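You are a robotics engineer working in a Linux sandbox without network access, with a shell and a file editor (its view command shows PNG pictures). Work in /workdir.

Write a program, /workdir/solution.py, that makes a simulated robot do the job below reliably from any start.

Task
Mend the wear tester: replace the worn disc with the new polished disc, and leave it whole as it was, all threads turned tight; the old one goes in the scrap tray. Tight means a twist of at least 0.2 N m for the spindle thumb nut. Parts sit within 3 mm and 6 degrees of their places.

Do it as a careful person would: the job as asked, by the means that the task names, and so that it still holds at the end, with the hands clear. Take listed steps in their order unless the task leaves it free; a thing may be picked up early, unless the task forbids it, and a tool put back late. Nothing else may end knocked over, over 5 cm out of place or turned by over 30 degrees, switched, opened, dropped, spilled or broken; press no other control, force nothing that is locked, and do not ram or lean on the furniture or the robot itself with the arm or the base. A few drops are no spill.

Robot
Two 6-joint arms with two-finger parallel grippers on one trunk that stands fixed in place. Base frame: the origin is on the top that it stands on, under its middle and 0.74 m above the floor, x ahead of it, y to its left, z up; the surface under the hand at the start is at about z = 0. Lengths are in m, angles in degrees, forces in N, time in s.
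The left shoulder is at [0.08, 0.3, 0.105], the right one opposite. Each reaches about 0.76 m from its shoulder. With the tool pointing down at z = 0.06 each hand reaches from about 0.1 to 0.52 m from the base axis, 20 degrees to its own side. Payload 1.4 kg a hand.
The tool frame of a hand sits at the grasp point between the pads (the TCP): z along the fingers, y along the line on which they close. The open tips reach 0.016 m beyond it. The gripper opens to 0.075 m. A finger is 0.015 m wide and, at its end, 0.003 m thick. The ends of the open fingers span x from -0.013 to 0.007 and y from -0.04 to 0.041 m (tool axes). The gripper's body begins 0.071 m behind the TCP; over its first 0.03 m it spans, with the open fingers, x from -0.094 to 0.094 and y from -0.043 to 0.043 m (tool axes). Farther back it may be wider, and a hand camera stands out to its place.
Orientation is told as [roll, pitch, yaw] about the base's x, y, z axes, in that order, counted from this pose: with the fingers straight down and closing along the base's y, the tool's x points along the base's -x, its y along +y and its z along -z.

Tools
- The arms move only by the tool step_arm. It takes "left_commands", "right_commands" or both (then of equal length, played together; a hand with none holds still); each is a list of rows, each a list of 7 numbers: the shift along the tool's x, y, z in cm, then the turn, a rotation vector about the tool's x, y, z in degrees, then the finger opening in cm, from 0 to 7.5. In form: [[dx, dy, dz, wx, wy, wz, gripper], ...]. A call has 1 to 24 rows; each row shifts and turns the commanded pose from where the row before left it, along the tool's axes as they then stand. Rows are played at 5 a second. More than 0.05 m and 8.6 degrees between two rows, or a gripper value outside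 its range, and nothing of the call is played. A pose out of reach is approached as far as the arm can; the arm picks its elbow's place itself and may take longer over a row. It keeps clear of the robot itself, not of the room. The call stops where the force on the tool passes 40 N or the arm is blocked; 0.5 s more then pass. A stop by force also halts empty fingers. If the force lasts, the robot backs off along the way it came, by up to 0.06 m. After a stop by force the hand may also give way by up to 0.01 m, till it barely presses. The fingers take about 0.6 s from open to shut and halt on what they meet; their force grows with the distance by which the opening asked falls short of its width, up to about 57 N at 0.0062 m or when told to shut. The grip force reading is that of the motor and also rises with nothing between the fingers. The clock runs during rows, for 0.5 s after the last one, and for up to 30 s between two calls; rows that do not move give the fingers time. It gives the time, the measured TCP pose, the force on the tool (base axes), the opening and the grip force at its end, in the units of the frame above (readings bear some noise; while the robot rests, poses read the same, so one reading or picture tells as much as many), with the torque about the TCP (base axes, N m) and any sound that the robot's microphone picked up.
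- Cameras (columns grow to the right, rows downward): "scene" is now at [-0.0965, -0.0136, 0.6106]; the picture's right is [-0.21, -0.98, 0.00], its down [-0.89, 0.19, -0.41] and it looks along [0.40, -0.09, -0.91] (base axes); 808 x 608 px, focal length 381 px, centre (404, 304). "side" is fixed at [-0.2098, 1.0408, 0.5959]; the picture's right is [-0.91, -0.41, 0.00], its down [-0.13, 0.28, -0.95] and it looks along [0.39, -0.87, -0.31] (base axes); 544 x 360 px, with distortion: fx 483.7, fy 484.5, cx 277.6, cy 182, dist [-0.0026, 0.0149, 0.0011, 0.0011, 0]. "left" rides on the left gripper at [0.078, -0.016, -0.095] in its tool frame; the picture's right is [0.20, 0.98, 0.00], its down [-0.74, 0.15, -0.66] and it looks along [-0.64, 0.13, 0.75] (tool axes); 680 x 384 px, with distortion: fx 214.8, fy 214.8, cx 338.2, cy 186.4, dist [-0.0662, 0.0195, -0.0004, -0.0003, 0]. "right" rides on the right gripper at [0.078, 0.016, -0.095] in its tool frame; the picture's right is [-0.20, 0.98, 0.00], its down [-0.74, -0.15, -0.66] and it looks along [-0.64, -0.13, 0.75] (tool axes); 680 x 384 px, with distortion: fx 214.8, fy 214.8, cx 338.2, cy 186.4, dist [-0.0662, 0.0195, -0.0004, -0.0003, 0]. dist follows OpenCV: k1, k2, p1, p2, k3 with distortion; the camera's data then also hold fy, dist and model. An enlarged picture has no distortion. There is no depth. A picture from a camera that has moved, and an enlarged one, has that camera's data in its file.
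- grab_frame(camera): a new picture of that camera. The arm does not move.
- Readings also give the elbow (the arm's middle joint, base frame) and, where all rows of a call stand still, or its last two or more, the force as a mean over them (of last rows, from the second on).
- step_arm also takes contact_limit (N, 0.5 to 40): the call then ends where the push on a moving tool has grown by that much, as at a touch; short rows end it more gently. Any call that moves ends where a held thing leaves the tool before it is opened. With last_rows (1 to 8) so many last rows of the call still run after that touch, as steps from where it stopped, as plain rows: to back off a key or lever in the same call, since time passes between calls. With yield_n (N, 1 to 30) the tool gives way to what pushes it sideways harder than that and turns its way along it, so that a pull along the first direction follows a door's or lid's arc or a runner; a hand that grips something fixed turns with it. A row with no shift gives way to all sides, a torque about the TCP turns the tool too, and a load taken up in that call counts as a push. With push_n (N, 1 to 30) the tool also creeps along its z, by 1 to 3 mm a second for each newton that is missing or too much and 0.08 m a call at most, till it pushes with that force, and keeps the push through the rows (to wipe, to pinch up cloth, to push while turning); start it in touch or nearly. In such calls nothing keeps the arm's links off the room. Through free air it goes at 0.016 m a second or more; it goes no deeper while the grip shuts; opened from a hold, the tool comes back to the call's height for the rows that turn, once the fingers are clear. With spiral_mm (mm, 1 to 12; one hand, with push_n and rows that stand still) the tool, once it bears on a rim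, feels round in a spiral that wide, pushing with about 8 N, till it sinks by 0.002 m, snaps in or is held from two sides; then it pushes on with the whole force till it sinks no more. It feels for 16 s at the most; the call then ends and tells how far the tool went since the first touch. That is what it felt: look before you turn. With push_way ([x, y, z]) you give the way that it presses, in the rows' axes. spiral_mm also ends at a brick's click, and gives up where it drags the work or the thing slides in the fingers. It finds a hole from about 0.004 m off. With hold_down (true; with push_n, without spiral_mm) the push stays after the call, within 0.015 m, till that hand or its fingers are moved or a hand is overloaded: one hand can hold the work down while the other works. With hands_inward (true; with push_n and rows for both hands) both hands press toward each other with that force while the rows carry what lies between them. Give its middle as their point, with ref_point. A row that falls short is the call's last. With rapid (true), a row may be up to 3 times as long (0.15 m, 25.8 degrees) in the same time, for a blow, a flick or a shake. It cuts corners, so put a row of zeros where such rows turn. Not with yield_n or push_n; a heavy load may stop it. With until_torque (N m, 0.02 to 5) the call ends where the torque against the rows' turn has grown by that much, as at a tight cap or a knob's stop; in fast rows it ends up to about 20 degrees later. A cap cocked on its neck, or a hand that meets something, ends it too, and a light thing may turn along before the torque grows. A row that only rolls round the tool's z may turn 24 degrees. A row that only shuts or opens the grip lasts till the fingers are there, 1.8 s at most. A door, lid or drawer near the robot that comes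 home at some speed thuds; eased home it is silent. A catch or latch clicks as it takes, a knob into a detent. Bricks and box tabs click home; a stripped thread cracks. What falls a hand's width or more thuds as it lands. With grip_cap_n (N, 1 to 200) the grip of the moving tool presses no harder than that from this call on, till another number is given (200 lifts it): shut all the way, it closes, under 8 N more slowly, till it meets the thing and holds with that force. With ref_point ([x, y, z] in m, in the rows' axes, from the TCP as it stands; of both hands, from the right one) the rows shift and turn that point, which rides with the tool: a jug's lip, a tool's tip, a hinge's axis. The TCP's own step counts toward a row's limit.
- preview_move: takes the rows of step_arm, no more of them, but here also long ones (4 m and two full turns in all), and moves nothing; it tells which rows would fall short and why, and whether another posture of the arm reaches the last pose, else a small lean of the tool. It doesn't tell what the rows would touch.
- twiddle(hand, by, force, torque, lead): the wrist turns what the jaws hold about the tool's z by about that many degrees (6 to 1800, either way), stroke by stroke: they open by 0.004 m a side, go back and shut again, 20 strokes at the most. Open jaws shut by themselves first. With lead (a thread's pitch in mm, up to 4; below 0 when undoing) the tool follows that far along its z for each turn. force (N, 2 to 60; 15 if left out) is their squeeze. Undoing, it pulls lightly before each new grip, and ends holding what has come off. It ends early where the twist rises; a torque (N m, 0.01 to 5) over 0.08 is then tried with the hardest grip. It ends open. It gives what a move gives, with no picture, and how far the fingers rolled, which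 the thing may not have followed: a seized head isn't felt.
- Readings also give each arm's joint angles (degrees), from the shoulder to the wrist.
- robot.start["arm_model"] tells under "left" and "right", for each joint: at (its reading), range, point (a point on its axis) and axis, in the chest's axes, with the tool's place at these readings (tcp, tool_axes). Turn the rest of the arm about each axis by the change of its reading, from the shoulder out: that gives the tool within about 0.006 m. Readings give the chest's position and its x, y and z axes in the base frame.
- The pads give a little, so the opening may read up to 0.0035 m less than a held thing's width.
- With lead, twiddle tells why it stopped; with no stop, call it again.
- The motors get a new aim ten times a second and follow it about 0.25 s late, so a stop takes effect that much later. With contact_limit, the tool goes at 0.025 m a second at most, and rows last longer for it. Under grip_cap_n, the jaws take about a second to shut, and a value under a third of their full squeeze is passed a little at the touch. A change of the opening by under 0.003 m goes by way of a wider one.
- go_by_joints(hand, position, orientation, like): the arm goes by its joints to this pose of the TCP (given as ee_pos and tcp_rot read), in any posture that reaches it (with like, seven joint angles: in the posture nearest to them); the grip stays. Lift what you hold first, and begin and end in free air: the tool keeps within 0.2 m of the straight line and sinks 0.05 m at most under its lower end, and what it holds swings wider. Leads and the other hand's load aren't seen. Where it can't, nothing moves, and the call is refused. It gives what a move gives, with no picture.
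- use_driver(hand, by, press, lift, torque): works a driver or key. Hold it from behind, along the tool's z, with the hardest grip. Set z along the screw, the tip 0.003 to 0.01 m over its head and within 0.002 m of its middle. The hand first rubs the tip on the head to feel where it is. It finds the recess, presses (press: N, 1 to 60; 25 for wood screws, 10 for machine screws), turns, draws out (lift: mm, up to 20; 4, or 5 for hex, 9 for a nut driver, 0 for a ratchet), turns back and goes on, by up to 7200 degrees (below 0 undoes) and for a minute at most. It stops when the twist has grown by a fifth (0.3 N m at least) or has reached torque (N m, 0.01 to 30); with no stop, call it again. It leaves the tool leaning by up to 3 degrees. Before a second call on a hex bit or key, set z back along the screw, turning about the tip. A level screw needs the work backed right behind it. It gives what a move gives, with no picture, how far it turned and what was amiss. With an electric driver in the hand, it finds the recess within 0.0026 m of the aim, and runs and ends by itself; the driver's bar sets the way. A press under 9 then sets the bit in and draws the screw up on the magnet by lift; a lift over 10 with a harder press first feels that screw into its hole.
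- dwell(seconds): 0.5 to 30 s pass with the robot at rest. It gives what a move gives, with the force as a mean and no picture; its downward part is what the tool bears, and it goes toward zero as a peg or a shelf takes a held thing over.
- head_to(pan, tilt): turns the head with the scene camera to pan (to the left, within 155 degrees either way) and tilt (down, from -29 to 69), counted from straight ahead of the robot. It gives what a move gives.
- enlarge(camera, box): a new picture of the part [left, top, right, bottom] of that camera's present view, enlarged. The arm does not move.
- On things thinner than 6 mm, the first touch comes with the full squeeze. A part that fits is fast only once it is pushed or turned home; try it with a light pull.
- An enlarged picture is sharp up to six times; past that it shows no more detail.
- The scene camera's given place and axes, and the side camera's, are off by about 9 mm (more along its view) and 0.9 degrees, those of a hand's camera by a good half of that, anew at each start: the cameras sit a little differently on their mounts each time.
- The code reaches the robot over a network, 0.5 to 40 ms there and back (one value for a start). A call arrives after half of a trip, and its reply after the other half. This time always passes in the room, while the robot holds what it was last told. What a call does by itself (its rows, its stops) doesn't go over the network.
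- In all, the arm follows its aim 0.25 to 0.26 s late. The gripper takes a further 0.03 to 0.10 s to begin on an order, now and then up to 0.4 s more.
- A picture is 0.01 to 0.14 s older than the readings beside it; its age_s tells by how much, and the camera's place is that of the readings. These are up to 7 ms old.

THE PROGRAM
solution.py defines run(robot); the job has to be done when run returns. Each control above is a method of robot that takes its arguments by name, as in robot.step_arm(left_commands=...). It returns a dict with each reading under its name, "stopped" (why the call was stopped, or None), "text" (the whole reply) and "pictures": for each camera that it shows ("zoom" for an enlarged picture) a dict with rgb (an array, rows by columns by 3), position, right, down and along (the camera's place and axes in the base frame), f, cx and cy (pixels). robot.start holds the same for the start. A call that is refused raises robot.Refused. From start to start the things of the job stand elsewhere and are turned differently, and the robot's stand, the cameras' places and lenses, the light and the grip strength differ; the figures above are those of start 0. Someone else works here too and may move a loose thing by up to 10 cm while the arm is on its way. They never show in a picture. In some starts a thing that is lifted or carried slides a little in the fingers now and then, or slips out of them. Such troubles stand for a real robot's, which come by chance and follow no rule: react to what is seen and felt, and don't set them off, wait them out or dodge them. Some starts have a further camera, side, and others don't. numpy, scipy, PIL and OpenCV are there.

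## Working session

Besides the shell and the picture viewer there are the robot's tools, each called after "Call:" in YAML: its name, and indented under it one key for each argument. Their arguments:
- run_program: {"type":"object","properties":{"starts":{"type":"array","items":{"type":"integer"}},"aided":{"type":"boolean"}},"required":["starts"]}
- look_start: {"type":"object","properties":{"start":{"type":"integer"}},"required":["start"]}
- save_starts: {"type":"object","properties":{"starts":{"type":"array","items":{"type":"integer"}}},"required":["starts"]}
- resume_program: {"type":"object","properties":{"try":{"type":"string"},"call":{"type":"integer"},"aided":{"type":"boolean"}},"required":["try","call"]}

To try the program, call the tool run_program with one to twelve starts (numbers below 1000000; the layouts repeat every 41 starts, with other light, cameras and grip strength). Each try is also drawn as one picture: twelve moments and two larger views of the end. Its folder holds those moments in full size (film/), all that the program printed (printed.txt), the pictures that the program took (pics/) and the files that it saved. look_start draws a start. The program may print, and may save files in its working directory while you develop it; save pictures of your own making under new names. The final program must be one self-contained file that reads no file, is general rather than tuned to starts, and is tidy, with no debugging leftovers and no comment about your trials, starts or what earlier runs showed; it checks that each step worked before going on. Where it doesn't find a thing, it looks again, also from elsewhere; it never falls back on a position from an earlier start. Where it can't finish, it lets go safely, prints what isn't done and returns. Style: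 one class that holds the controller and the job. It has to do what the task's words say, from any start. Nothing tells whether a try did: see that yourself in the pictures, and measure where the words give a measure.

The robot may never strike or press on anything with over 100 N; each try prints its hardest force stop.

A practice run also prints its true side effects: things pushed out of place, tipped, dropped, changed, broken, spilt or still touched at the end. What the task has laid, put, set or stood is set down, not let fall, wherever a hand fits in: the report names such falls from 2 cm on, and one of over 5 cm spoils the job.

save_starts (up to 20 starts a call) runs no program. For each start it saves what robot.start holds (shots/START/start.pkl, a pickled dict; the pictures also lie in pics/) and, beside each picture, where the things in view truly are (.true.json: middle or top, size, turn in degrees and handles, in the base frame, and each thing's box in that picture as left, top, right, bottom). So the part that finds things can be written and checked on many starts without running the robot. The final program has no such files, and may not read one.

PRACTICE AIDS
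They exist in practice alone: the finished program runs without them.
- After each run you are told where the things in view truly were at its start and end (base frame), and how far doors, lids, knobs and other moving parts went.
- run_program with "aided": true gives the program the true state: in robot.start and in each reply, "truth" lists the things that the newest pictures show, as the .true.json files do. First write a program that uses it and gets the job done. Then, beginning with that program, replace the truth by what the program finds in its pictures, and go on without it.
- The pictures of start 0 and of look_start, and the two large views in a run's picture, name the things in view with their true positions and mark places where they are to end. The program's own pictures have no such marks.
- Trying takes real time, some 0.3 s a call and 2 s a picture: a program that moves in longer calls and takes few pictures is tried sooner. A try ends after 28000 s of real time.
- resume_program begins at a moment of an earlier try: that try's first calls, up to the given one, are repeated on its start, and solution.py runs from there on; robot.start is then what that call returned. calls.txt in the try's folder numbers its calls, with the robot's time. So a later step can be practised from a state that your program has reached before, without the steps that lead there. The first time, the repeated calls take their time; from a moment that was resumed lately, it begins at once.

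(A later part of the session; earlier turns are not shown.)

```bash
cd /workdir/dev; sed -n 760,1060p p7_job.py
```

```text
        self.set_fingers(hand, hand.width + 2 * FINGER_ROOM)
        T = self.pose(hand) @ shift(z=-0.025 * (tilt_of(self.pose(hand)) < 144))
        top = corners_of([(THINGS[name].solids, self.where(name))])[:, 2].max()
        rise = max(top + self.extent(name)[1] - THINGS[name].height + 0.02 - carry(T, FINGERTIP)[2], 0)
        self.move(hand, [self.reachable(hand, raised(T, share * rise)) for share in np.linspace(0, 1, 4)], 0.012)

    def set_down(self, hand):
        name, part = hand.holds, THINGS[hand.holds]
        self.survey()
        down = resting_grip(part, self.places[name][1])
        self.misses = 0
        goal = self.parking(hand, name, down)
        margin = self.extent(name)[0] + (0.04 if down.tilt else 0.012)
        self.hover(hand, raised(goal, margin + 0.028))
        self.descend(hand, self.reachable(hand, raised(goal, margin)), tries=1)
        high = self.touch_down(hand, raised(goal, max(-lowest(finger_solids(hand.gap), goal), 0)))
        if high < 0.02:
            self.learn_pose(hand, raised(self.pose(hand), -high))
        T = tipped(part, self.where(name), down.rest)
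        self.release(hand, name, 'table', settled(part, raised(T, -lowest(part.solids, T)), [TABLE]))
        if down.tilt or high > 0.02 or not self.look_at(hand, name, 0.012):
            T = self.examine(name)
            if T is None:
                self.lose(name)
            self.enter(name, T)

    def let_go(self, hand):
        """Lowers the load onto whatever is under it, and leaves it there."""
        name = hand.holds
        self.touch_down(hand, raised(self.pose(hand), -lowest(THINGS[name].solids, self.where(name))))
        self.release(hand, name, 'table', self.where(name))

    def put_on(self, hand, target):
        name = hand.holds
        depth = engagement(name, target)
        T = self.stance_on(hand, name, target, inv(self.places[name][1]))[1]
        local = inv(self.where(target)) @ T @ self.places[name][1]
        play = 9 * MM * (self.misses > 0) if target == 'tray' else 1.2 * MM * (self.misses > 1)
        aside = turn(z=137 * self.misses)[:3, 0] * play

        def goal(height=0.0):
            return self.where(target) @ shift(*aside + height * UP) @ local @ inv(self.places[name][1])

        hover = depth + 0.028 + self.extent(name)[0] / 2
        if target == 'pin' and not self.pin_known:
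            self.hover_over(hand, target, goal(hover) @ shift(-0.025))
            self.check_seat(hand, 'pin')
        self.hover_over(hand, target, goal(hover))
        self.look_at_load(hand)
        self.descend(hand, self.reachable(hand, goal(depth + 0.012)), tries=1)
        self.misses += 1
        if name == 'nut':
            self.screw(hand, goal(THREAD))
        else:
            self.look_at(hand, target)
            self.descend(hand, goal(depth + 0.003), height_counts=False)
            self.pin_known = False
            if self.touch_down(hand, goal()) > (10 if target == 'tray' else 3) * MM:
                raise RuntimeError(f'the {name} did not go home')
        self.misses = 0
        self.release(hand, name, target, local)
        if name != 'nut':
            self.look_at(hand, target)
            self.check_seat(hand, name)

    # ------------------------------------------------------------ the thumb nut

    def rehearse(self, hand, T, way):
        """Rolls the tool from the pose T about the spindle, from end to end of the wrist's range, in the way
        that loosens (1) or tightens (-1). Gives this stroke with the aims that keep the tool on its course."""
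        def rolled(spin):
            axis = self.where('tester')
            return self.reachable(hand, axis @ turn(z=spin - polar(hand.arm, T)[5]) @ inv(axis) @ T, 5.5, 6.5)

        free = [spin for spin in range(-120, 121, 5) if self.room(hand, rolled(spin)) > 5.5]
        if len(free) < 10:
            raise RuntimeError('the nut is out of reach')
        spins = np.linspace(min(free), max(free), 5)[::way]
        midway, stances, aims = rolled(spins[2]), [rolled(spin) for spin in spins], []
        for stance in stances:
            hand.trim = difference(hand.aim, hand.read)
            self.move(hand, [midway] * (not aims) + [stance], 0.06, rapid=True)
            self.look_at(hand, 'tester')
            aims.append(nudged(hand.aim, difference(stance, self.pose(hand))))
        return NS(first=stances[0], angle=spins[-1] - spins[0], aims=aims)

    def roll(self, hand, aims):
        if not self.follow(hand, aims, 0.06, rapid=True):
            raise RuntimeError(f'the {hand.name} wrist was stopped')

    def roll_back(self, hand, stroke, height):
        """Returns to the stroke's beginning and brings the whole stroke over the spindle at this height."""
        self.roll(hand, stroke.aims[-2::-1])
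        if not self.look_at(hand, 'tester'):
            self.lose('tester')
        miss = difference(at(stroke.first, (*stroke.first[:2, 3], height)), self.pose(hand))
        stroke.aims = [nudged(aim, miss) for aim in stroke.aims]
        self.follow(hand, stroke.aims[:1], rest=0)

    def nut_level(self):
        """The tool's height when it grips the nut."""
        return self.where('nut')[2, 3] + THINGS['nut'].tips + FINGERTIP[2]

    def nut_turned(self, angle):
        self.nut_rise = np.clip(self.nut_rise + PITCH * angle / 360, 0, THREAD)
        self.places['nut'] = ('tester', raised(seat('nut', 'tester'), self.nut_rise))
        self.tight = False

    def take_nut(self, hand, stroke):
        self.set_fingers(hand, NUT_OPENING)
        self.roll_back(hand, stroke, self.nut_level())
        self.grip(hand, 'nut', THINGS['nut'].width)

    def comes_up(self, hand, level):
        """Tries the nut with a light pull; if it comes up from this level, it stays up."""
        aim, before = hand.aim, hand.read[2, 3]
        self.follow(hand, [raised(aim, 13 * MM)], 5 * MM)
        if hand.read[2, 3] - before > 3 * MM:
            self.look_at(hand, 'tester')
            if self.pose(hand)[2, 3] - level > 3 * MM:
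                return True
        self.follow(hand, [aim], rest=0)
        return False

    def unscrew(self, hand, T):
        """Turns the nut off, stroke by stroke, and ends holding it."""
        self.set_fingers(hand, NUT_OPENING)
        stroke = self.rehearse(hand, T, 1)
        for _ in range(int(1.7 * THREAD / PITCH * 360 / stroke.angle)):
            self.take_nut(hand, stroke)
            self.roll(hand, stroke.aims[1:])
            self.nut_turned(stroke.angle)
            if self.nut_rise > THREAD - 2 * PITCH and self.comes_up(hand, self.nut_level()):
                self.nut_rise = THREAD
                return
        raise RuntimeError('the nut does not come off')

    def screw(self, hand, T):
        """Starts the held nut on the thread, which it meets with the tool at T, runs it down and tightens it."""
        stroke = self.rehearse(hand, raised(T, 9 * MM), -1)
        self.roll_back(hand, stroke, stroke.first[2, 3])
        self.descend(hand, raised(stroke.first, -6 * MM))
        self.move(hand, [raised(stroke.first, -18 * MM)], 3 * MM)
        self.follow(hand, [raised(aim, -16 * MM) for aim in stroke.aims[1:]], 0.03)
        stroke.aims = [raised(aim, -10 * MM) for aim in stroke.aims]
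        self.follow(hand, stroke.aims[-1:], rest=0)
        if self.comes_up(hand, T[2, 3]):
            raise RuntimeError('the nut did not catch the thread')
        hand.holds = None
        self.nut_turned(stroke.angle)
        self.tighten(hand, stroke)

    def tighten(self, hand, stroke):
        """Runs the nut down; near its seat in short steps, until the twist is great enough."""
        for _ in range(int(1.7 * THREAD / PITCH * 360 / -stroke.angle)):
            self.take_nut(hand, stroke)
            self.nut_turned(stroke.angle)
            if self.nut_rise > PITCH / 3:
                self.roll(hand, stroke.aims[1:])
                continue
            for A, B in zip(stroke.aims, stroke.aims[1:]):
                for share in (0.25, 0.5, 0.75, 1.0):
                    self.roll(hand, [blend(A, B, share)])
                    if hand.twist > TIGHT:
                        self.nut_rise, self.tight = 0.0, True
                        return
        raise RuntimeError('the nut does not get tight')

    def retighten(self, plan):
        self.approach('nut', plan)
        self.tighten(plan.hand, self.rehearse(plan.hand, self.where('nut') @ plan.grasp, -1))
        self.release(plan.hand, 'nut', 'tester', seat('nut', 'tester'))

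    # ------------------------------------------------------------ the whole job

    def is_at(self, name, target):
        support, local = self.places[name]
        if support != target or target == 'table':
            return support == target and (name == 'pin' or not self.astray(name))
        return self.tight if name == 'nut' else (local - seat(name, target))[2, 3] < 3 * MM

    def transfer(self, name, target):
        """Brings a part from wherever it is now to the target; one that lies awkwardly is first stood on the table."""
        for _ in range(8):
            self.find_lost()
            if self.is_at(name, target):
                return
            if target == 'pin':
                self.transfer('pin', 'bridge')
            if name == 'bridge' == self.places['pin'][0] and 45 < tilt_of(self.where(name)) < 105:
                self.transfer('pin', 'table')
            self.free_hands(name)
            hand = next((hand for hand in self.hands if hand.holds == name), None)
            if hand is None:
                plan = self.plan(name, target)
                if plan.merit < -35:
                    raise RuntimeError(f'the {name} is out of reach')
                hand = plan.hand
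                self.make_way(hand)
                if name == 'nut' and self.places[name][0] == target and self.nut_rise < THREAD:
                    self.retighten(plan)
                    continue
                self.pick(name, plan)
            self.make_way(hand)
            if target != 'table' and self.can_fit(hand, target):
                self.put_on(hand, target)
            else:
                self.set_down(hand)
        raise RuntimeError(f'the {name} cannot be taken in the right way')

    def free_hands(self, but=None):
        for hand in self.hands:
            if hand.holds not in (None, but):
                self.set_down(hand)

    def can_fit(self, hand, target):
        """Whether the held part sits in the fingers so that it can go on the target."""
        name, held = hand.holds, self.places[hand.holds][1]
        if 180 - tilt_of(held) > {'nut': 6, 'pin': MOST_LEAN + 5}.get(name, TABLE_LEAN):
            return False
        if hand is self.left and target != 'tray':
            return False
        return self.misses % 5 < 4 and self.stance_on(hand, name, target, inv(held))[0] > -5

    def stand_aside(self, hand):
        if polar(hand.arm, hand.read)[0] * hand.side < 30:
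            self.look_out(hand, 50 * hand.side)

    def make_way(self, hand):
        """Takes the other arm out of this one's way, and makes this one ready."""
        self.stand_aside(self.other(hand))
        self.introduce(hand)

    def back_off(self):
        """After a setback: lifts the hand from among the things or, where that can't be, swings it to its own side."""
        hand = self.active
        if not hand.holds:
            self.set_fingers(hand, max(hand.gap + 2 * FINGER_ROOM, NUT_OPENING))
        lifted = [raised(self.pose(hand), rise) for rise in (0.015, 0.03, 0.045)]
        if not self.drive(hand, [self.reachable(hand, T) for T in lifted if T[2, 3] < 0.22]):
            q = polar(hand.arm, self.pose(hand))
            aside = from_polar(hand.arm, q + (6 * hand.side, np.clip(0.27 - q[1], -0.03, 0.03), 0, 0, 0, 0))
            if self.clearance(hand, aside, self.cloud(hand), self.obstacles(hand))[0] > 0:
                self.drive(hand, [self.reachable(hand, aside)])

    def find_lost(self):
        for name in THINGS:
            if self.places[name][0] == 'lost':
                self.find(name)

    def persist(self, action, *arguments):
        for attempt in range(8):
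            try:
                if attempt:
                    self.back_off()
                return action(*arguments)
            except (RuntimeError, self.robot.Refused) as setback:
                print('Setback:', setback)
        raise RuntimeError('too many setbacks')

    def prepare(self):
        self.first_pictures = [self.survey()]
        self.find_lost()
        self.make_way(self.right)
        self.first_pictures.append(self.survey())

    def withdraw(self):
        """Sets down whatever is held and takes the hands clear."""
        for hand in (hand for hand in self.hands if hand.holds):
            try:
                self.set_down(hand)
            except RuntimeError:
                if hand.holds:
                    self.let_go(hand)
        for hand in self.active, self.other(self.active):
            self.look_out(hand, 50 * hand.side)

    def run(self, steps=STEPS):
        remaining = list(steps)
        try:
            if not self.first_pictures:
                self.persist(self.prepare)
            while remaining:
                self.persist(self.transfer, *remaining[0])
                remaining.pop(0)
        except (RuntimeError, LookupError) as reason:
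            print(f'Not done ({reason}):', '; '.join(f'{name} to {target}' for name, target in remaining))
        try:
            self.persist(self.withdraw)
        except RuntimeError:
            print('The hands could not be taken clear.')


def run(robot):
    WearTesterRepair(robot).run()
```

```bash
cd /workdir/dev; cat p4_things.py; cat hook.py
```

```text
@lru_cache
def finger_solids(gap):
    """Both fingers in the tool frame, with the outline that the hand's own camera sees."""
    tip_in, tip_out, tip_far = (6.9, 0, 16), (6.85, 3.16, 14.2), (-5.75, 0, 15.8)
    bend, shoulder, root_far = (7.2, 7.6, -11.6), (7.2, 23.5, -49.6), (-49.4, 0, -44.5)
    middle = (-25.6, 0, -11.6)
    solids = []
    for side in (-1, 1):
        def place(*points):
            return [(x, side * (gap / MM / 2 + y), z) for x, y, z in points]
        solids += [solid(place(tip_in, tip_out, tip_far, bend, middle, (7.2, 0, -11.6), (-20, 7.6, -11.6)), DARK,
                         [place(tip_out, bend), place(tip_in, tip_far), place(tip_far, middle)]),
                   solid(place(bend, middle, (7.2, 0, -11.6), shoulder, root_far, (7.2, 0, -62), (7.2, 26, -62),
                               (-60, 0, -62), (-60, 22, -62)), DARK,
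                         [place(bend, (7.2, 21.1, -43.9)), place(middle, (-42.3, 0, -34.6))])]
    return solids


GRIPPER_BODY = [block(-94, 8, -46, 46, -100, -67, DARK, edges=False), cylinder(32, -165, -100, DARK, -44, edges='')]
CAMERA_BODY = [block(8, 98, -40, 40, -125, -72, DARK, edges=False)]
BACKDROP = [block(-2000, 2000, -2000, 2000, 300, 320, PALE, edges=False),
            block(-400, -380, -2000, 2000, -2000, 300, PALE, edges=False)]
TABLE = ([block(-2000, 2000, -2000, 2000, -20, 0, GREEN, edges=False)], np.eye(4))
POLE = (np.zeros(3), 0.6 * UP, 0.06)
FINGERTIP = np.array([1, 0, 16]) * MM
WIDE_OPEN, FINGER_ROOM = 75 * MM, 10 * MM
WAYPOINT = np.array([6, 0.025, 0.025, 6, 6, 6])  # a way's points lie this far apart, in an arm's polar terms
LIFTS = 0.0, 0.03, 0.06, 0.1, 0.15, -0.03, -0.06  # of a way over the higher of its ends
MOST_LAG = np.array([15 * MM] * 3 + [4 * DEG] * 3)
MOST_ERROR = 60 * MM, 14 * DEG  # of the readings; a look that tells of more is not believed
MOST_JUMP = 22 * MM, 6.5 * DEG  # of that error from look to look; more means that the tester was moved
NARROW, WIDE = 6 * MM, 28 * MM  # how far off a thing may be at a second and at a first look
GOOD_FIT = 0.7  # the share of a thing's edges


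@lru_cache
def hand_cloud(gap):
    return np.vstack([surface_points(finger_solids(gap), 8 * MM), surface_points(GRIPPER_BODY + CAMERA_BODY, 0.02)])


def thing(solids, outline, height, colour, symmetry, **traits):
    """A thing with its origin on its foot. outline: (x0, x1, y0, y1) from above; symmetry: the turn that leaves
    it the same (0 if round)."""
    return NS(solids=solids, outline=np.array(outline) * MM, height=height * MM, colour=colour, symmetry=symmetry,
              spacing=np.clip((outline[1] - outline[0]) / 50, 1.2, 2.5) * MM, **{'waist': height / 2 * MM, **traits})


def loose_part(solids, size, colour, tips, leans, symmetry=0, waist=None, rests=(0, 90), sway=50):
    """A thing of a size (length, width, height) that is gripped across its width, with the fingertips at the
    height tips and the tool leaning by one of leans, the best first. Its body's middle is at the height waist.
    It can rest at the tilts in rests, and falls back to them from as far as sway."""
    length, width, height = size
    return thing(solids, (-length / 2, length / 2, -width / 2, width / 2), height, colour, symmetry,
                 width=width * MM, waist=(waist or height / 2) * MM, tips=tips * MM, leans=leans,
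                 rests=rests, sway=sway, reversible=waist is None)


def bore(radius, *levels, x=0.0):
    """The mouths of an upright hole."""
    return solid([], METAL, rings=[(x, 0, z, radius) for z in levels])


# The tester's frame: origin on the table under the spindle, x along the bridge toward the pin.
THINGS = {
    'tester': thing([block(-99.7, 119.7, -67, 56.7, 4.5, 44, WHITE, 4, 1.8),
                     solid([], DARK, rings=[(0, 0, 45.9, 38.5)], wire=1.9),
                     solid([], STRIPE, [[(-60, -66.8, 35.6), (80, -66.8, 35.6)]], wire=1.0),
                     cylinder(10.8, 44, 93, DARK, -72, 'foot side'), cylinder(10.8, 44, 93, DARK, 88, 'foot side'),
                     cylinder(4, 93, 109, METAL, -72, ''), cylinder(6, 93, 109, METAL, 88, ''),
                     cylinder(20, 44, 58, METAL, edges=''), cylinder(4, 58, 82, METAL, edges='')],
                    (-100, 120, -67, 57), 44, WHITE, 360),
    'stand': thing([block(-42, 42, -42, 42, 2.4, 4.5, DARK, 2, 0.7), cylinder(20, 4.5, 16, DARK, edges='')],
                   (-42, 42, -42, 42), 16, DARK, 90),
    'tray': thing([block(-59, 59, -59, 59, 0, 4, RED, edges=False)]
                  + [block(*wall, 0, 27.5, RED, 0.5, 0.8) for a, b in ((-60, -54), (54, 60))
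                     for wall in ((a, b, -60, 60), (-60, 60, a, b))], (-60, 60, -60, 60), 28, RED, 90),
    'bridge': loose_part([block(-94, 94, -14, 14, 0.3, 11.8, RED, 7), cylinder(10.7, 11.8, 24, BRASS, 15, 'foot side'),
                          bore(4.5, 0.3, 11.8, x=-80), bore(6.5, 0.3, 11.8, x=80), bore(5.6, 0.3, x=15)],
                         (188, 28, 24), RED, 1.5, (0, 5, 10), 360, waist=6, rests=(0, 90, 180)),
    'pin': loose_part([cone(4.9, 5, 0.8, 0, METAL), cylinder(4.9, 5, 58.6, METAL, edges='side'),
                       hexagon(21, 58.6, 69.8, DARK), cylinder(3.9, 69.8, 100, METAL, edges='side'),
                       cone(3.9, 100, 2.75, 102, METAL)], (24, 22, 102), DARK, 54, (), 60, waist=64, rests=(81,)),
    'weight': loose_part([cylinder(24, 0, 24, YELLOW, bevel=0.8)], (48, 48, 24), YELLOW, 3, (20, 25, 30, 35)),
    'nut': loose_part([cylinder(12.9, 4.3, 15, BRASS, rough=0.6), cylinder(7.7, 0, 4.3, METAL, edges='foot side'),
                       bore(5, 15), bore(4.3, 0)], (26.6, 26.6, 15), BRASS, 4.5, (0,), waist=9.6, rests=(0, 90, 180), sway=20),
    'washer': loose_part([cylinder(14, 0, 8, BLUE, bevel=0.6), bore(4.5, 8)], (28, 28, 8), BLUE, 0.8, (0, 5, 10)),
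    'worn disc': loose_part([cylinder(29, 0, 8, METAL, bevel=0.8), bore(4.7, 8)], (58, 58, 8), BROWN, -1,
                            (10, 17, 24, 30, 3)),
    'new disc': loose_part([cylinder(29, 0.6, 8.2, METAL, bevel=0.8), bore(4.4, 8)], (58, 58, 8), PALE, -3,
                           (8, 15, 0, 22, -10, -20, -30)),
}
BRIDGE = THINGS['bridge']

# (part, what it sits on): x and z of its seat, and the height at which it comes free (mm).
SEATS = {('weight', 'pin'): (0, 70, 102), ('pin', 'bridge'): (15, -27, 24), ('bridge', 'tester'): (8, 93, 109),
         ('nut', 'tester'): (0, 74, 83.5), ('washer', 'tester'): (0, 66, 83.5), ('worn disc', 'tester'): (0, 58, 83.5),
         ('new disc', 'tester'): (0, 58, 83.5), ('new disc', 'stand'): (0, 16, 24), ('worn disc', 'tray'): (0, 4, 28)}
AS_FOUND = {'weight': 'pin', 'pin': 'bridge', 'bridge': 'tester', 'nut': 'tester', 'washer': 'tester',
            'worn disc': 'tester', 'new disc': 'stand'}
STEPS = [('weight', 'table'), ('bridge', 'table'), ('nut', 'table'), ('washer', 'table'), ('worn disc', 'tray'),
         ('new disc', 'tester'), ('washer', 'tester'), ('nut', 'tester'), ('bridge', 'tester'), ('weight', 'pin')]
AS_LEFT = dict(STEPS, pin='bridge')
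PITCH, THREAD, NUT_OPENING = 1.25 * MM, 8 * MM, 56 * MM
PRESS = 16 * MM  # the most that the aim leads a load that is set down; the joints give about 1 N a millimetre
TIGHT = 0.45  # N m as read, which includes the joints' friction
LEVELS = np.array([0, 4, 44, 58, 66, 105]) * MM  # of the faces on which a dropped part can come to rest
TABLE_LEAN, MOST_LEAN = 38, 52  # of the tool: where its body would meet the table, and at the very most
# The pin stays in the bridge's bush. How far its tip is under the bridge, by what bears the bridge:
BUSH = SEATS['pin', 'bridge'][0] * MM
PIN_DROP = {'tester': 27 * MM, 'table': 0.0, 'hand': 34.6 * MM}


def seat(name, support):
    x, z, _ = SEATS[name, support]
    return shift(x * MM, 0, z * MM)


def engagement(name, support):
    """How far a part has to rise to come free of its support."""
    _, z, free = SEATS.get((name, support), (0, 0, 0))
    return (free - z) * MM


def grip_on(part, lean, tips):
    """The tool's pose in a part's frame, heading along its x, the lowest fingertip at the height tips."""
    T = turn(y=-lean) @ FINGERS_DOWN
    return at(T, (tips + 6 * MM * np.sin(abs(lean) * DEG)) * UP - T[:3, :3] @ FINGERTIP)


def centred(part, held, planned):
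    """A part's pose in the tool frame once the fingers have pushed it to their middle and squared it."""
    squared = turn(y=rotvec(held @ inv(planned))[1] / DEG) @ planned
    return at(squared, np.where([0, 1, 0], middle(part, planned), middle(part, held))) @ shift(z=-part.waist)


def middle(part, T):
    return carry(T, part.waist * UP)


def lowest(solids, T):
    return corners_of([(solids, T)])[:, 2].min()


def flipped(part, T):
    return T @ shift(z=part.height) @ turn(x=180)


def tipped(part, T, tilt):
    """T turned about the part's middle so that its axis leans this far from the vertical."""
    hinge, pivot = unit(np.cross(UP, T[:3, 2]) + 1e-9 * T[:3, 1]), middle(part, T)
    return shift(*pivot) @ turn(*(tilt - tilt_of(T)) * hinge) @ shift(*-pivot) @ T


def nearest_rest(part, T):
    """The tilt at which a part can rest that is near to its tilt at T, or None."""
    tilt = min(tilt_of(T), 180 - tilt_of(T)) if part.reversible else tilt_of(T)
    return next((rest for rest in part.rests if abs(tilt - rest) < (4 if part is BRIDGE else 10)), None)


def bears(ground, centre, level):
    """Whether one of the ground bodies has a face at this level under the centre."""
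    below, above = distance_to_bodies(np.array([[*centre[:2], level + z] for z in (-MM, 3 * MM)]), ground)
    return below < 5 * MM and abs(above - 3 * MM) < 1.5 * MM


def settled(part, T, ground):
    """The pose near T in which a part stands or lies on a level face of the ground bodies, if there is one."""
    if nearest_rest(part, T) is not None:
        T = tipped(part, T, nearest_rest(part, T))
    low = T[2, 3] if tilt_of(T) < 1 else lowest(part.solids, T)
    drops = [low - level for level in LEVELS if abs(low - level) < 10 * MM and bears(ground, middle(part, T), level)]
    return raised(T, -min(drops, key=abs, default=0.0))


def lies(part):
    """The ways in which a part may lie, as poses about its middle; the bridge's length stays along x."""
    if part is BRIDGE:
        ways = [turn(z=yaw) @ turn(x=roll) for yaw in (0, 180) for roll in range(0, 360, 45)]
    elif part is THINGS['pin']:
        ways = [turn(z=yaw) @ turn(y=part.rests[0]) for yaw in range(0, 360, 12)]
    else:
        ways = [turn()] + [turn(z=yaw) @ turn(y=25) for yaw in range(0, 360, 90)]
        ways += [turn(z=yaw) @ turn(y=90) for yaw in range(0, 180, 30)]
        ways += [way @ turn(x=180) for way in ways if not part.reversible]
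    return [way @ shift(z=-part.waist) for way in ways]


def grips_around(part, T):
    """Tool poses that take a part lying anyhow, across its width or its height, each with the width gripped."""
    if part is BRIDGE:
        closings = [(shift(-0.022, 0, part.waist) @ turn(x=roll), 2 * part.waist if roll % 180 else part.width)
                    for roll in range(0, 360, 90)]
    else:
        closings = [(shift(z=part.waist) @ turn(z=spin), part.width) for spin in range(0, 360, 15)]
        closings += [(shift(z=part.height / 2) @ turn(x=roll), part.height) for roll in (90, -90)]
    for local, width in closings:
        straight = T @ local
        y = straight[:3, 1].copy()
        if abs(y[2]) < 0.72 - 0.27 * (part is not BRIDGE) and width < WIDE_OPEN:
            z = unit(y * y[2] - UP)
            straight[:3, :3] = np.transpose([np.cross(y, z), y, z])
            for lean in np.linspace(-TABLE_LEAN, TABLE_LEAN, 9):
                tool = straight @ turn(y=lean) @ shift(z=-7 * MM)
                yield raised(tool, max(lowest(part.solids, T) + MM - lowest(finger_solids(width), tool), 0)), width


def resting_grip(part, held):
    """How to set down a part that has the pose held in the tool frame: so that it comes to rest as nearly upright
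    as the tool can lean. Gives the tool's pose over the spot, the part's tilt then and the tilt that it falls to."""
    if part.reversible and held[2, 2] > 0:
        held = flipped(part, held)
    hinge = unit(np.cross(held[2, :3] * (part is not BRIDGE, 1, 0) + (0, 1e-9, 0), -UP))
    for rest in part.rests:
        for off in sorted(range(-part.sway, part.sway + 1, 2), key=abs):
            T = turn(*(rest + off) * hinge)
            tool = shift(*-middle(part, T)[:2], -lowest(part.solids, T)) @ T @ inv(held)
            if tilt_of(tool) > 180 - MOST_LEAN and lowest(GRIPPER_BODY + CAMERA_BODY, tool) > 4 * MM:
                return NS(tool=tool, tilt=rest + off, rest=rest)
    raise RuntimeError('the part sits too badly in the fingers')


# ================================================================ DEV HOOK (not in the final program)
import pickle as _pk, time as _tm, traceback as _tb, sys as _sys


class _Spy:
    def __init__(s, r): s._r = r; s.n = 0; s.start = r.start; s.Refused = r.Refused; s.truth = {t['name']: t for t in r.start.get('truth', [])}; s.last = r.start; s.t = 0
    def __getattr__(s, k):
        f = getattr(s._r, k)
        def g(**kw):
            rep = f(**kw); s.n += 1
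            for t in rep.get('truth', []): s.truth[t['name']] = t
            if 'time_s' in rep: s.t = rep['time_s']
            if 'right_ee_pos' in rep: s.last = rep
            ex = {a: b for a, b in rep.items() if not a.startswith(('left_', 'right_', 'chest', 'head', 'time', 'text', 'truth', 'pictures', 'stopped', 'right joints', 'left joints'))}
            if k in ('step_arm', 'twiddle', 'dwell') and (rep.get('stopped') or ex or k != 'step_arm'):
                h = kw.get('hand') or ('left' if 'left_commands' in kw else 'right')
                _log(f"  #{s.n} {k} {({a: b for a, b in kw.items() if 'commands' not in a})} STOP {rep.get('stopped')} {ex} F{rep[h + '_force']} M{rep[h + '_ft_torque']} gap {rep[h + '_finger_gap']}")
            return rep
        return g


_lines = []
_TN = {'tester': 'wear tester base', 'worn disc': 'worn disc', 'new disc': 'polished disc', 'washer': 'clamp washer', 'nut': 'spindle thumb nut', 'bridge': 'pin bridge', 'pin': 'wear pin', 'weight': 'pin weight', 'tray': 'scrap tray', 'stand': 'disc stand'}
def _log(t): _lines.append(t)
def _pv(h, T): return np.round(polar(h.arm, T) * (1, 1e3, 1e3, 1, 1, 1)).astype(int)
def _v(d): return '[%s|%s]' % (' '.join('%.1f' % x for x in np.asarray(d[:3]) * 1e3), ' '.join('%.1f' % x for x in np.asarray(d[3:]) / DEG))


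class Dev(WearTesterRepair):
    fits = []; target = None
    def names(s, bodies):
        out = []
        for solids, T in bodies:
            n = [k for k, t in THINGS.items() if t.solids is solids]
            out.append((n[0] if n else 'TABLE' if solids is TABLE[0] else [h.gap for h in s.hands if solids[0] is finger_solids(h.gap)[0]][0], T))
        return out
    def picture(s, camera, box=None):
        p = super().picture(camera, box); s.picno = (s.robot.n, camera if box is None else 'zoom', camera); return p
    def fit(s, view, bodies, others, pivot, sigma, search, spacing, restarts=0):
        f = super().fit(view, bodies, others, pivot, sigma, search, spacing, restarts); who = _sys._getframe(1).f_code.co_name.replace('within', 'look_at')
        b = s.names(bodies)
        s.fits.append(dict(pic=s.picno, who=who, pose=view.pose, bodies=b, others=s.names(others), pivot=pivot, sigma=sigma, search=search, spacing=spacing, motion=f.motion, share=f.share, count=f.count, reads={h.name: h.read for h in s.hands}, truth=dict(s.robot.truth)))
        _log(f'  #{s.picno[0]} fit{len(s.fits) - 1} {who} {[n for n, _ in b if isinstance(n, str)][-2:]} d{_v(f.d)} share {f.share:.2f} n {f.count} merit {f.merit:.2f} ev {f.evidence:.0f}')
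        return f
    def descend(s, hand, goal, *a, **k):
        n = s.robot.n; m = super().descend(hand, goal, *a, **k)
        _log(f"  #{s.robot.n} descend z {goal[2, 3] * 1e3:.1f} calls {s.robot.n - n} miss{_v(m)} trim{_v(hand.trim)} F{s.robot.last[hand.name + '_force']}"); return m
    def touch_down(s, hand, goal, *a):
        h = super().touch_down(hand, goal, *a); _log(f'  #{s.robot.n} touch high {h * 1e3:.1f} off{_v(difference(s.pose(hand), goal))}'); return h
    def set_fingers(s, hand, o):
        super().set_fingers(hand, o); _log(f"  #{s.robot.n} fingers {o * 1e3:.0f} gap {hand.gap * 1e3:.1f} force {s.robot.last[hand.name + '_grasp_force']} F{s.robot.last[hand.name + '_force']}")
    def travel(s, hand, goal):
        t = _tm.process_time(); super().travel(hand, goal); _log(f'  #{s.robot.n} travel {hand.name} {np.round(polar(hand.arm, goal) * (1, 1e3, 1e3, 1, 1, 1)).astype(int)} cpu {_tm.process_time() - t:.1f} {s.gapnote}')
    def move(s, hand, goals, pace=8 * MM, **o):
        if pace == 0.03:
            c, b = s.cloud(hand), s.obstacles(hand); g = np.array([s.clearance(hand, T, c, b)[:2] for T in goals]) * 1e3
            s.gapnote = f'gaps {g.min(0).round()} from {np.round(np.array(s.clearance(hand, s.pose(hand), c, b)[:2]) * 1e3)} to {g[-1].round()} n {len(goals)}'
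            _log('  way ' + s.gapnote) if g[:, 0].min() < 15 else 0
        return super().move(hand, goals, pace, **o)
    def look_at(s, hand, name, search=0.006, cover=()):
        r = super().look_at(hand, name, search, cover); tr = s.robot.truth
        if hand.holds and search < 0.01 and s.root(name) == 'tester' and _TN[hand.holds] in tr:
            B = s.where('tester'); b = tr[_TN['tester']]; TB = shift(*b['centre']) @ turn(z=b['yaw']) @ shift(-.010, .00515, -.0545)
            t = carry(inv(TB), tr[_TN[hand.holds]]['centre']); m = carry(inv(B) @ s.where(hand.holds), [0, 0, THINGS[hand.holds].height / 2])
            _log(f"    load est-true {np.round((m - t) * 1e3, 1)} tilt {tilt_of(s.where(hand.holds)):.1f}/{tr[_TN[hand.holds]]['tilt']}".replace('    ', '  ~'))
        return r
    def plan_rescue(s, name):
        return super().plan_rescue(name)
    def plan(s, name, target):
        t = _tm.process_time(); p = super().plan(name, target)
        if _sys._getframe(1).f_code.co_name == 'transfer':
            if p.merit < -1e3: _log('  plan none'); return p
            d = resting_grip(THINGS[name], inv(p.grasp))
            _log(f'  plan merit {p.merit:.1f} {p.hand.name} {_pv(p.hand, s.where(name) @ p.grasp)} w {p.width * 1e3:.0f} down {d.tilt}->{d.rest} cpu {_tm.process_time() - t:.1f}')
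        return p
    def parking(s, hand, name, down):
        t = _tm.process_time(); g = super().parking(hand, name, down); _log(f'  parking {_pv(hand, g)} {down.tilt}->{down.rest} cpu {_tm.process_time() - t:.1f}'); return g
    def cmp(s, name):
        t = s.robot.truth.get(_TN[name], {}); T = s.where(name)
        return f"{name} {s.places[name][0]} mid {np.round(middle(THINGS[name], T), 3)} tilt {tilt_of(T):.0f} yaw {yaw_of(T):.0f} | truth {t.get('centre')} tilt {t.get('tilt')} yaw {t.get('yaw')}"
    def examine(s, name):
        _log(f'  #{s.robot.n} examine {s.cmp(name)}'); r = super().examine(name); _log(f'  #{s.robot.n} examined ' + ('None' if r is None else f'mid {np.round(middle(THINGS[name], r), 3)} tilt {tilt_of(r):.0f} yaw {yaw_of(r):.0f} | ' + s.cmp(name).split('|')[1])); return r
    def identify(s, name, view, guesses, *a, **kw):
        n = len(_lines); k = len(s.fits); t = _tm.process_time(); r = super().identify(name, view, guesses, *a, **kw)
        L = sorted(zip(_lines[n:], s.fits[k:]), key=lambda l: -float(l[0].split()[-1])); del _lines[n:]
        for l, f in L[:3]: _log(l + ' tilt %.0f z %.0f' % (tilt_of(f['motion'] @ f['bodies'][0][1]), 1e3 * lowest(THINGS[name].solids, f['motion'] @ f['bodies'][0][1])))
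        if len(guesses) > 1: _log(f'  identify {len(guesses)} guesses cpu {_tm.process_time() - t:.1f}')
        return r
    def follow(s, hand, aims, pace=8 * MM, rest=1, **o):
        key = hand.holds, s.target
        if hand.holds and aims and DROPS.get(key) is not None and _sys._getframe(4).f_code.co_name in ('pick', 'travel'):
            DROPS[key] -= np.sum(np.linalg.norm(np.diff([hand.aim[:3, 3]] + [a[:3, 3] for a in aims], axis=0), axis=1))
            if DROPS[key] < 0:
                left = DROPS.pop(key); pts = [hand.aim] + list(aims); k = len(pts) - 1
                while True:
                    d = np.linalg.norm(pts[k][:3, 3] - pts[k - 1][:3, 3])
                    if d + left >= 0: break
                    left += d; k -= 1
                super().follow(hand, pts[1:k] + [blend(pts[k - 1], pts[k], (d + left) / d)], pace, 0)
                _log(f'!! TEST DROP {key} #{s.robot.n}'); s.play(hand, [[0.] * 6 + [min(hand.gap * 100 + 1.2, 7.5)]] * 4 + [[0.] * 7] * 4); s.check_hold(hand)
        return super().follow(hand, aims, pace, rest, **o)
    def back_off(s):
        _log(f'!! back off #{s.robot.n}')
        try: super().back_off()
        except RuntimeError as e: _log(f'!! #{s.robot.n} {e}'); raise
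    def find(s, name):
        try: super().find(name)
        finally:
            _log(f"  #{s.robot.n} found {s.cmp(name)}")
    def roll(s, hand, aims):
        super().roll(hand, aims)
        if len(aims) == 1: _log(f'  #{s.robot.n} twist {hand.twist}')
    def roll_back(s, hand, stroke, height):
        a = stroke.aims[0]; super().roll_back(hand, stroke, height); _log(f'  #{s.robot.n} back miss{_v(difference(stroke.aims[0], a))}')
    def comes_up(s, hand, level):
        z = hand.read[2, 3]; r = super().comes_up(hand, level); _log(f'  #{s.robot.n} pull {r} {(hand.read[2, 3] - z) * 1e3:.1f}'); return r
    def transfer(s, name, target):
        if name == 'pin' and s.is_at(name, target): return
        if name != 'pin': s.stepno = STEPS.index((name, target))
        _log(f'== {name} -> {target} #{s.robot.n} t={s.robot.t}')
        _pk.dump(({k: v for k, v in vars(s).items() if k != 'robot'}, STEPS.index((name, target)) if name != 'pin' else s.stepno), open(f'state_{s.robot.n}.pkl', 'wb'))
        if (name, target) == STOP_AT: raise SystemExit
        s.target = target if name != 'pin' else s.target
        try: return super().transfer(name, target)
        except RuntimeError as e: _log(f'!! #{s.robot.n} {e}'); raise


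RESUME, STOP_AT, DROPS, PLAN = None, None, {}, {}
def _layout(robot):
    import json
    c = [t['centre'] for t in robot.start.get('truth', []) if t['name'] == 'wear tester base']
    L = json.load(open('/workdir/dev/layouts.json'))
    return int(min(L, key=lambda k: np.linalg.norm(np.subtract(L[k], c[0])))) if c else None


def run(robot):
    spy = _Spy(robot); k = 0
    global STOP_AT
    if PLAN:
        p = dict(PLAN.get(_layout(robot), {})); last = p.pop('stop', None); DROPS.clear(); DROPS.update({STEPS[k]: v * MM for k, v in p.items()})
        STOP_AT = STEPS[last] if last else None
    if RESUME:
        job = Dev.__new__(Dev); st, k = _pk.load(open(RESUME, 'rb')); vars(job).update(st); job.robot = spy; job.note(robot.start); spy.n = int(RESUME.split('_')[-1][:-4])
    else: job = Dev(spy)
    Dev.fits = []; del _lines[:]
    try: job.run(STEPS[k:])
    except SystemExit: pass
    except Exception: _log(_tb.format_exc()[-900:]); print(_tb.format_exc().splitlines()[-1])
    open('log.txt', 'w').write('\n'.join(_lines) + '\n'); _pk.dump(job.fits, open('fits.pkl', 'wb'))
    print('calls', spy.n, 't', spy.t, 'cpu %.0f' % _tm.process_time())
```

```bash
cd /workdir/dev; cat ed.py | head -40; cat t32.py; cat off.py; cat lg.sh; ls ../runs | tail -15
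```

```text
import re
class Ed:
    def __init__(s,f): s.f='/workdir/dev/'+f; s.s=open(s.f).read()
    def swap(s,name,new):
        a=s.s.index('    def '+name+'('); m=re.search(r'\n    (def |# ----)|\n\ndef ',s.s[a+5:]); b=a+5+m.start()+1
        s.s=s.s[:a]+(new.strip('\n')+'\n\n' if new else '')+s.s[b:]; return s.w()
    def fn(s,name,new):
        a=s.s.index('\ndef '+name+'(')+1; m=re.search(r'\n\n\n',s.s[a:]); b=a+m.start()+3 if m else len(s.s)
        s.s=s.s[:a]+(new.strip('\n')+('\n\n\n' if m else '\n') if new else '')+s.s[b:]; return s.w()
    def rep(s,a,b):
        assert s.s.count(a)==1,(s.s.count(a),a); s.s=s.s.replace(a,b); return s.w()
    def w(s): open(s.f,'w').write(s.s); return s
from off import *
r='028_start7'; j=job(r,167); F=fits(r); f=F[54]
for h in j.hands: h.read=f['reads'][h.name]
if not hasattr(j.left,'side'): j.left.side=1; j.right.side=-1
h=j.left; j.learn_pose(h,f['pivot']); h.gap=0.057; h.holds='worn disc'
j.places['worn disc']=('left',inv(f['pivot'])@f['motion']@f['bodies'][0][1])
print('start',polar(h.arm,j.pose(h)).round(3),'offset',h.offset, 'disc',j.where('worn disc')[:3,3])
print('tester',j.where('tester')[:3,3],yaw_of(j.where('tester')))
T=j.stance_on(h,'worn disc','tray',inv(j.places['worn disc'][1]))[1]
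goal=raised(T,0.024+0.028); j.expect_error(h,goal); goal=j.reachable(h,goal)
print('goal',polar(h.arm,goal).round(3))
def mv(hand,path,pace):
    cloud,bodies=j.cloud(hand),j.obstacles(hand)
    for T in path: print(polar(h.arm,T).round(3),np.round(j.clearance(hand,T,cloud,bodies),3),round(j.room(h,T),1), 'disc low',round(lowest(THINGS['worn disc'].solids,T@j.places['worn disc'][1]),3))
j.move=mv
j.travel(h,goal)
print(f['truth']['worn disc']['centre'])
# offline: a job from a saved state, wide pictures by call number
from sf import *
import re as _re
def job(r,state):
    st,k=pickle.load(open(f'{rundir(r)}/state_{state}.pkl','rb')); j=WearTesterRepair.__new__(WearTesterRepair); vars(j).update(st); return j
def calls(r,a,b):
    for l in open(rundir(r)+'/calls.txt'):
        if a<=int(l.split()[0])<=b: print(l.strip()[:110])
def sceneview(j,r,call):
    v=make_view(loadpic(picfile(r,call))); v.pose=j.scene_error@v.pose; return v
#!/bin/bash
# lg.sh run [from-regex]
d=/workdir/runs/$1
sed -E "s/STOP stopped in row ([0-9]+) \((right|left) hand\): the force on the tool changed by as much as was asked; the commanded pose now lies on the row's line, as far along as the tool got \{\}/TOUCH row \1/; s/, 'TABLE'//; s/ merit 0\.[0-9]+//; s/step_arm \{'contact_limit'/{lim/" $d/log.txt | awk -v p="${2:-.}" '$0~p{f=1} f' | grep -v '^    \|^  File' | cut -c1-${W:-420}
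028_start7
028_start8
028_start9
029_start10
029_start12
029_start13
029_start17
029_start2
029_start20
029_start21
029_start3
029_start5
029_start7
029_start8
029_start9
```

```bash
cd /workdir/dev; W=170 ./lg.sh 029_start7 '^==|!!|found|exam|plan|STOP|fingers' | tail -70
```

```text
  #320 fit250 identify ['new disc'] d[-0.2 0.2 -2.8|-1.0 0.9 -0.0] share 0.24 n 60 ev -26 tilt 1 z 56
  #320 fit251 identify ['new disc'] d[-1.4 -0.8 -1.1|0.0 -0.0 -0.0] share 0.21 n 53 ev -29 tilt 0 z 83
  identify 2 guesses cpu 0.2
  #321 travel right [  2 175  98   0   0 -50] cpu 0.1 gaps [50. 40.] from [ 45. 135.] to [50. 48.] n 17
  #322 fit252 look_at ['stand'] d[-0.2 0.0 0.0|-0.0 -0.0 -0.1] share 0.91 n 470 ev 211
  #323 fit253 identify ['new disc'] d[-0.7 -2.5 2.8|-0.3 0.1 0.0] share 0.07 n 17 ev -42 tilt 0 z 20
  #323 fit254 identify ['new disc'] d[-1.6 -0.2 -0.9|-0.0 0.2 -0.0] share 0.07 n 18 ev -43 tilt 0 z 24
  identify 2 guesses cpu 0.2
  #325 fit258 identify ['new disc'] d[-13.0 -0.6 -4.6|-2.5 -4.0 -2.9] share 0.62 n 170 ev 31 tilt 29 z 60
  #325 fit256 identify ['new disc'] d[-7.8 14.0 -0.9|-1.0 0.7 1.3] share 0.51 n 132 ev 15 tilt 26 z 65
  #325 fit259 identify ['new disc'] d[-11.7 -2.4 -1.4|-2.7 -1.0 -1.3] share 0.49 n 129 ev 14 tilt 22 z 66
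  identify 11 guesses cpu 2.4
  #325 examine new disc table mid [ 0.22  -0.036  0.074] tilt 29 yaw 178 | truth [0.161, -0.313, 0.007] tilt 174 yaw -28.0
  #326 travel right [ 59 309 144  -3   0   0] cpu 0.1 gaps [29. 48.] from [62. 48.] to [ 29. 128.] n 16
  #327 fit266 look_at ['tester'] d[0.5 -0.5 1.3|-0.0 0.0 0.2] share 0.86 n 318 ev 154
  #328 fit271 identify ['new disc'] d[0.3 -11.0 12.2|0.4 23.6 0.6] share 0.64 n 160 ev 43 tilt 1 z 83
  #328 fit268 identify ['new disc'] d[-0.2 -10.9 10.0|-0.8 3.1 -0.2] share 0.72 n 180 ev 42 tilt 3 z 80
  #328 fit267 identify ['new disc'] d[8.1 -9.5 -4.9|-0.3 8.3 -2.3] share 0.47 n 117 ev 13 tilt 21 z 57
  identify 12 guesses cpu 2.4
  #328 examined mid [ 0.22  -0.047  0.087] tilt 0 yaw -180 |  truth [0.161, -0.313, 0.007] tilt 174 yaw -28.0
  #328 found new disc table mid [ 0.22  -0.047  0.087] tilt 0 yaw -180 | truth [0.161, -0.313, 0.007] tilt 174 yaw -28.0
  plan merit 10.8 right [ 58 297 102 -19   1   3] w 58 down 0->0 cpu 0.5
  #329 travel right [ 58 285 138 -19   1   3] cpu 0.0 gaps [27. 77.] from [ 36. 128.] to [27. 77.] n 4
  #330 fit279 look_at ['tester'] d[-1.9 1.4 -3.3|0.5 0.3 -0.2] share 0.94 n 444 ev 210
  #331 fit280 look_at ['new disc'] d[9.1 15.7 1.7|-0.1 -0.4 -0.0] share 0.67 n 166 ev 54
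  #332 descend z 122.3 calls 1 miss[0.7 0.4 -0.0|0.0 -0.0 0.1] trim[1.4 -0.9 0.8|0.3 0.1 -0.1] F[1.2, 2.2, 0.5]
  #333 fit281 look_at ['tester'] d[-0.2 0.2 0.1|0.4 0.3 0.0] share 0.95 n 418 ev 213
  #334 fit282 look_at ['new disc'] d[-0.3 1.4 -5.8|1.7 -2.3 -0.0] share 0.61 n 151 ev 26
  #337 descend z 97.9 calls 3 miss[-0.6 -0.2 0.3|-0.0 -0.0 -0.1] trim[1.2 -0.3 -1.1|0.2 0.2 0.2] F[0.9, 0.2, 0.4]
  #338 fingers 0 gap 0.0 force 42.3 F[0.3, 0.7, 1.7]
!! #338 the new disc is not where it was
!! back off #338
  #339 fingers 56 gap 56.0 force 0.1 F[1.3, 1.0, 0.2]
== new disc -> tester #340 t=557.0
  #341 travel right [ 57 323 158  -9   0   0] cpu 0.0 gaps [32. 70.] from [22. 70.] to [ 47. 132.] n 4
  #342 fit283 look_at ['tester'] d[-2.5 -0.8 2.2|-1.0 2.5 -0.1] share 0.84 n 366 ev 164
  #343 fit285 identify ['new disc'] d[-0.8 -1.4 -1.3|0.1 0.0 -0.0] share 0.21 n 53 ev -28 tilt 0 z 83
  #343 fit284 identify ['new disc'] d[-0.6 0.2 -2.5|-0.7 0.8 0.0] share 0.21 n 51 ev -29 tilt 1 z 56
  identify 2 guesses cpu 0.2
  #344 travel right [  1 175  98   0   0 -50] cpu 0.1 gaps [50. 40.] from [ 46. 138.] to [50. 48.] n 17
  #345 fit286 look_at ['stand'] d[0.2 -0.0 -0.0|0.0 -0.0 0.0] share 0.91 n 470 ev 201
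  #346 fit287 identify ['new disc'] d[-0.7 -2.4 2.7|-0.3 0.1 0.0] share 0.06 n 16 ev -42 tilt 0 z 20
  #346 fit288 identify ['new disc'] d[-1.6 -0.0 -1.1|0.0 0.2 0.0] share 0.07 n 18 ev -42 tilt 0 z 24
  identify 2 guesses cpu 0.2
  #348 fit292 identify ['new disc'] d[-13.0 -0.6 -4.6|-2.5 -3.9 -3.0] share 0.62 n 168 ev 30 tilt 29 z 60
  #348 fit290 identify ['new disc'] d[-7.7 14.0 -1.0|-0.9 0.6 1.2] share 0.51 n 131 ev 16 tilt 26 z 65
  #348 fit294 identify ['new disc'] d[-8.2 -3.1 -0.5|-0.0 4.6 0.4] share 0.53 n 125 ev 13 tilt 95 z 57
  identify 11 guesses cpu 2.4
  #348 examine new disc table mid [ 0.22  -0.036  0.074] tilt 29 yaw 178 | truth [0.161, -0.313, 0.007] tilt 174 yaw -28.0
  #349 travel right [ 59 309 144  -3   0   0] cpu 0.1 gaps [29. 48.] from [60. 48.] to [ 29. 128.] n 16
  #350 fit300 look_at ['tester'] d[0.6 -1.1 0.9|0.0 -0.0 0.3] share 0.85 n 324 ev 156
  #351 fit305 identify ['new disc'] d[0.2 -10.6 11.8|0.7 23.1 1.5] share 0.62 n 154 ev 44 tilt 2 z 82
  #351 fit302 identify ['new disc'] d[-0.6 -10.7 10.4|-0.9 3.1 -0.4] share 0.72 n 181 ev 43 tilt 3 z 80
  #351 fit309 identify ['new disc'] d[4.8 4.0 -9.7|-14.5 8.3 -0.0] share 0.57 n 108 ev 12 tilt 107 z 36
  identify 12 guesses cpu 2.5
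  #351 examined mid [ 0.22  -0.047  0.086] tilt 0 yaw -179 |  truth [0.161, -0.313, 0.007] tilt 174 yaw -28.0
  #351 found new disc table mid [ 0.22  -0.047  0.086] tilt 0 yaw -179 | truth [0.161, -0.313, 0.007] tilt 174 yaw -28.0
  plan merit 10.8 right [ 58 297 102 -19   1   3] w 58 down 0->0 cpu 0.6
  #352 travel right [ 58 285 138 -19   1   4] cpu 0.0 gaps [26. 75.] from [ 38. 129.] to [26. 75.] n 4
  #353 fit313 look_at ['tester'] d[-1.8 1.3 -3.4|0.5 0.3 -0.2] share 0.92 n 439 ev 210
  #354 fit314 look_at ['new disc'] d[10.0 17.0 2.4|-1.7 1.1 -0.0] share 0.64 n 161 ev 48
  #355 descend z 122.6 calls 1 miss[0.9 3.0 0.1|-0.0 -0.3 0.2] trim[1.5 -2.1 0.7|0.2 -0.1 0.1] F[0.6, 1.8, 0.6]
  #356 fit315 look_at ['tester'] d[0.2 -0.1 -3.3|1.1 -1.6 -0.1] share 0.95 n 364 ev 181
  #357 fit316 look_at ['new disc'] d[0.4 4.0 -6.1|0.8 -1.2 0.0] share 0.50 n 125 ev 28
  #357 fit317 look_at ['new disc'] d[-5.7 -3.9 -11.0|3.5 -3.2 -0.0] share 0.64 n 161 ev 36
  #358 descend z 93.1 calls 1 miss[-0.5 -0.1 -1.1|-0.2 0.5 0.1] trim[2.4 0.9 0.8|0.2 -0.4 0.2] F[-2.0, -1.0, -0.9]
  #359 fingers 0 gap 0.0 force 39.8 F[-0.1, -0.9, -1.0]
!! #359 the new disc is not where it was
  #361 travel right [-50 200 210 -20   0   0] cpu 0.1 gaps [23.  8.] from [16. 86.] to [131.   8.] n 24
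  #362 travel left [ 50 200 210 -20   0   0] cpu 0.0 gaps [129.  77.] from [129.  77.] to [129.  77.] n 2
```

```bash
cd /workdir/dev; rm -f m.png; python3 sf.py 029_start7 258 268 280 282; grep -n "TEST DROP" -A32 ../runs/029_start7/log.txt | cut -c1-190 | head -70
```

```text
168:!! TEST DROP ('new disc', 'tester') #203
169-  #204 step_arm {} STOP None {'heard': 'thud'} F[-1.0, 0.1, -1.4] M[0.01, -0.01, -0.03] gap 0.0
170-!! #204 the new disc slipped out of the fingers
171-!! back off #204
172-  #205 fingers 56 gap 55.8 force 0.2 F[0.5, 0.3, -1.6]
173-== new disc -> tester #206 t=354.2
174-  #207 travel right [ 57 323 158  -7   0   0] cpu 0.1 gaps [47. 54.] from [127.  37.] to [ 47. 134.] n 16
175-  #208 fit64 look_at ['tester', 'TABLE'] d[-0.1 2.0 -0.7|0.1 -0.3 -0.0] share 0.88 n 356 merit 0.58 ev 166
176-  #209 fit65 identify ['new disc'] d[-0.5 -0.1 -2.8|-0.9 0.8 -0.0] share 0.22 n 55 merit 0.08 ev -29 tilt 1 z 56
177-  #209 fit66 identify ['new disc'] d[-0.5 -0.6 -0.7|0.1 0.1 -0.0] share 0.16 n 41 merit 0.05 ev -36 tilt 0 z 84
178-  identify 2 guesses cpu 0.2
179-  #210 travel right [ -1 170  98   0   0 -50] cpu 0.1 gaps [50. 36.] from [ 50. 130.] to [50. 44.] n 18
180-  #211 fit67 look_at ['stand', 'TABLE'] d[14.2 -8.9 1.8|0.2 0.0 -0.8] share 0.89 n 386 merit 0.57 ev 172
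181-  #212 fit69 identify ['new disc'] d[-2.0 -0.6 -0.6|-0.0 0.3 -0.0] share 0.06 n 15 merit 0.02 ev -43 tilt 0 z 24
182-  #212 fit68 identify ['new disc'] d[1.0 -0.4 1.2|-0.1 -0.1 -0.0] share 0.03 n 8 merit 0.02 ev -46 tilt 0 z 18
183-  identify 2 guesses cpu 0.2
184-  #214 fit70 identify ['new disc'] d[15.4 -6.5 0.6|1.5 1.1 -0.7] share 0.30 n 59 merit 0.09 ev -19 tilt 2 z 4
185-  #214 fit71 identify ['new disc'] d[7.2 -2.4 0.3|5.1 -2.6 -6.8] share 0.24 n 57 merit 0.10 ev -22 tilt 23 z 5
186-  #214 fit74 identify ['new disc'] d[12.8 -9.8 0.9|3.7 0.4 0.6] share 0.26 n 66 merit 0.10 ev -25 tilt 29 z 3
187-  identify 11 guesses cpu 1.9
188-  #215 fit83 identify ['new disc'] d[-9.8 12.7 -2.5|3.3 -3.2 4.4] share 0.56 n 147 merit 0.29 ev 28 tilt 22 z 65
189-  #215 fit84 identify ['new disc'] d[-11.3 -0.8 -4.3|-2.5 -3.2 -3.1] share 0.62 n 169 merit 0.28 ev 28 tilt 28 z 60
190-  #215 fit86 identify ['new disc'] d[-6.4 13.8 -2.9|-0.3 5.8 2.7] share 0.53 n 123 merit 0.27 ev 21 tilt 96 z 55
191-  identify 11 guesses cpu 2.1
192-  #215 examine new disc table mid [ 0.22  -0.036  0.074] tilt 28 yaw 178 | truth [0.161, -0.313, 0.007] tilt 174 yaw -28.0
193-  #216 travel right [ 59 308 144  -3   0   0] cpu 0.1 gaps [28. 44.] from [65. 44.] to [ 28. 128.] n 17
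194-  #217 fit92 look_at ['tester', 'TABLE'] d[0.6 -0.1 1.4|-0.1 0.0 0.0] share 0.86 n 319 merit 0.59 ev 155
195-  #218 fit94 identify ['new disc'] d[-0.1 -11.0 10.5|-1.1 3.2 -0.5] share 0.72 n 181 merit 0.34 ev 43 tilt 3 z 80
196-  #218 fit97 identify ['new disc'] d[0.6 -10.9 12.1|0.5 23.4 1.4] share 0.65 n 162 merit 0.34 ev 43 tilt 2 z 82
197-  #218 fit98 identify ['new disc'] d[0.8 -9.6 7.4|-14.0 -8.0 -12.4] share 0.56 n 134 merit 0.25 ev 16 tilt 15 z 71
198-  identify 12 guesses cpu 2.3
199-  #218 examined mid [ 0.22  -0.047  0.086] tilt 0 yaw -179 |  truth [0.161, -0.313, 0.007] tilt 174 yaw -28.0
200-  #218 found new disc table mid [ 0.22  -0.047  0.086] tilt 0 yaw -179 | truth [0.161, -0.313, 0.007] tilt 174 yaw -28.0
```

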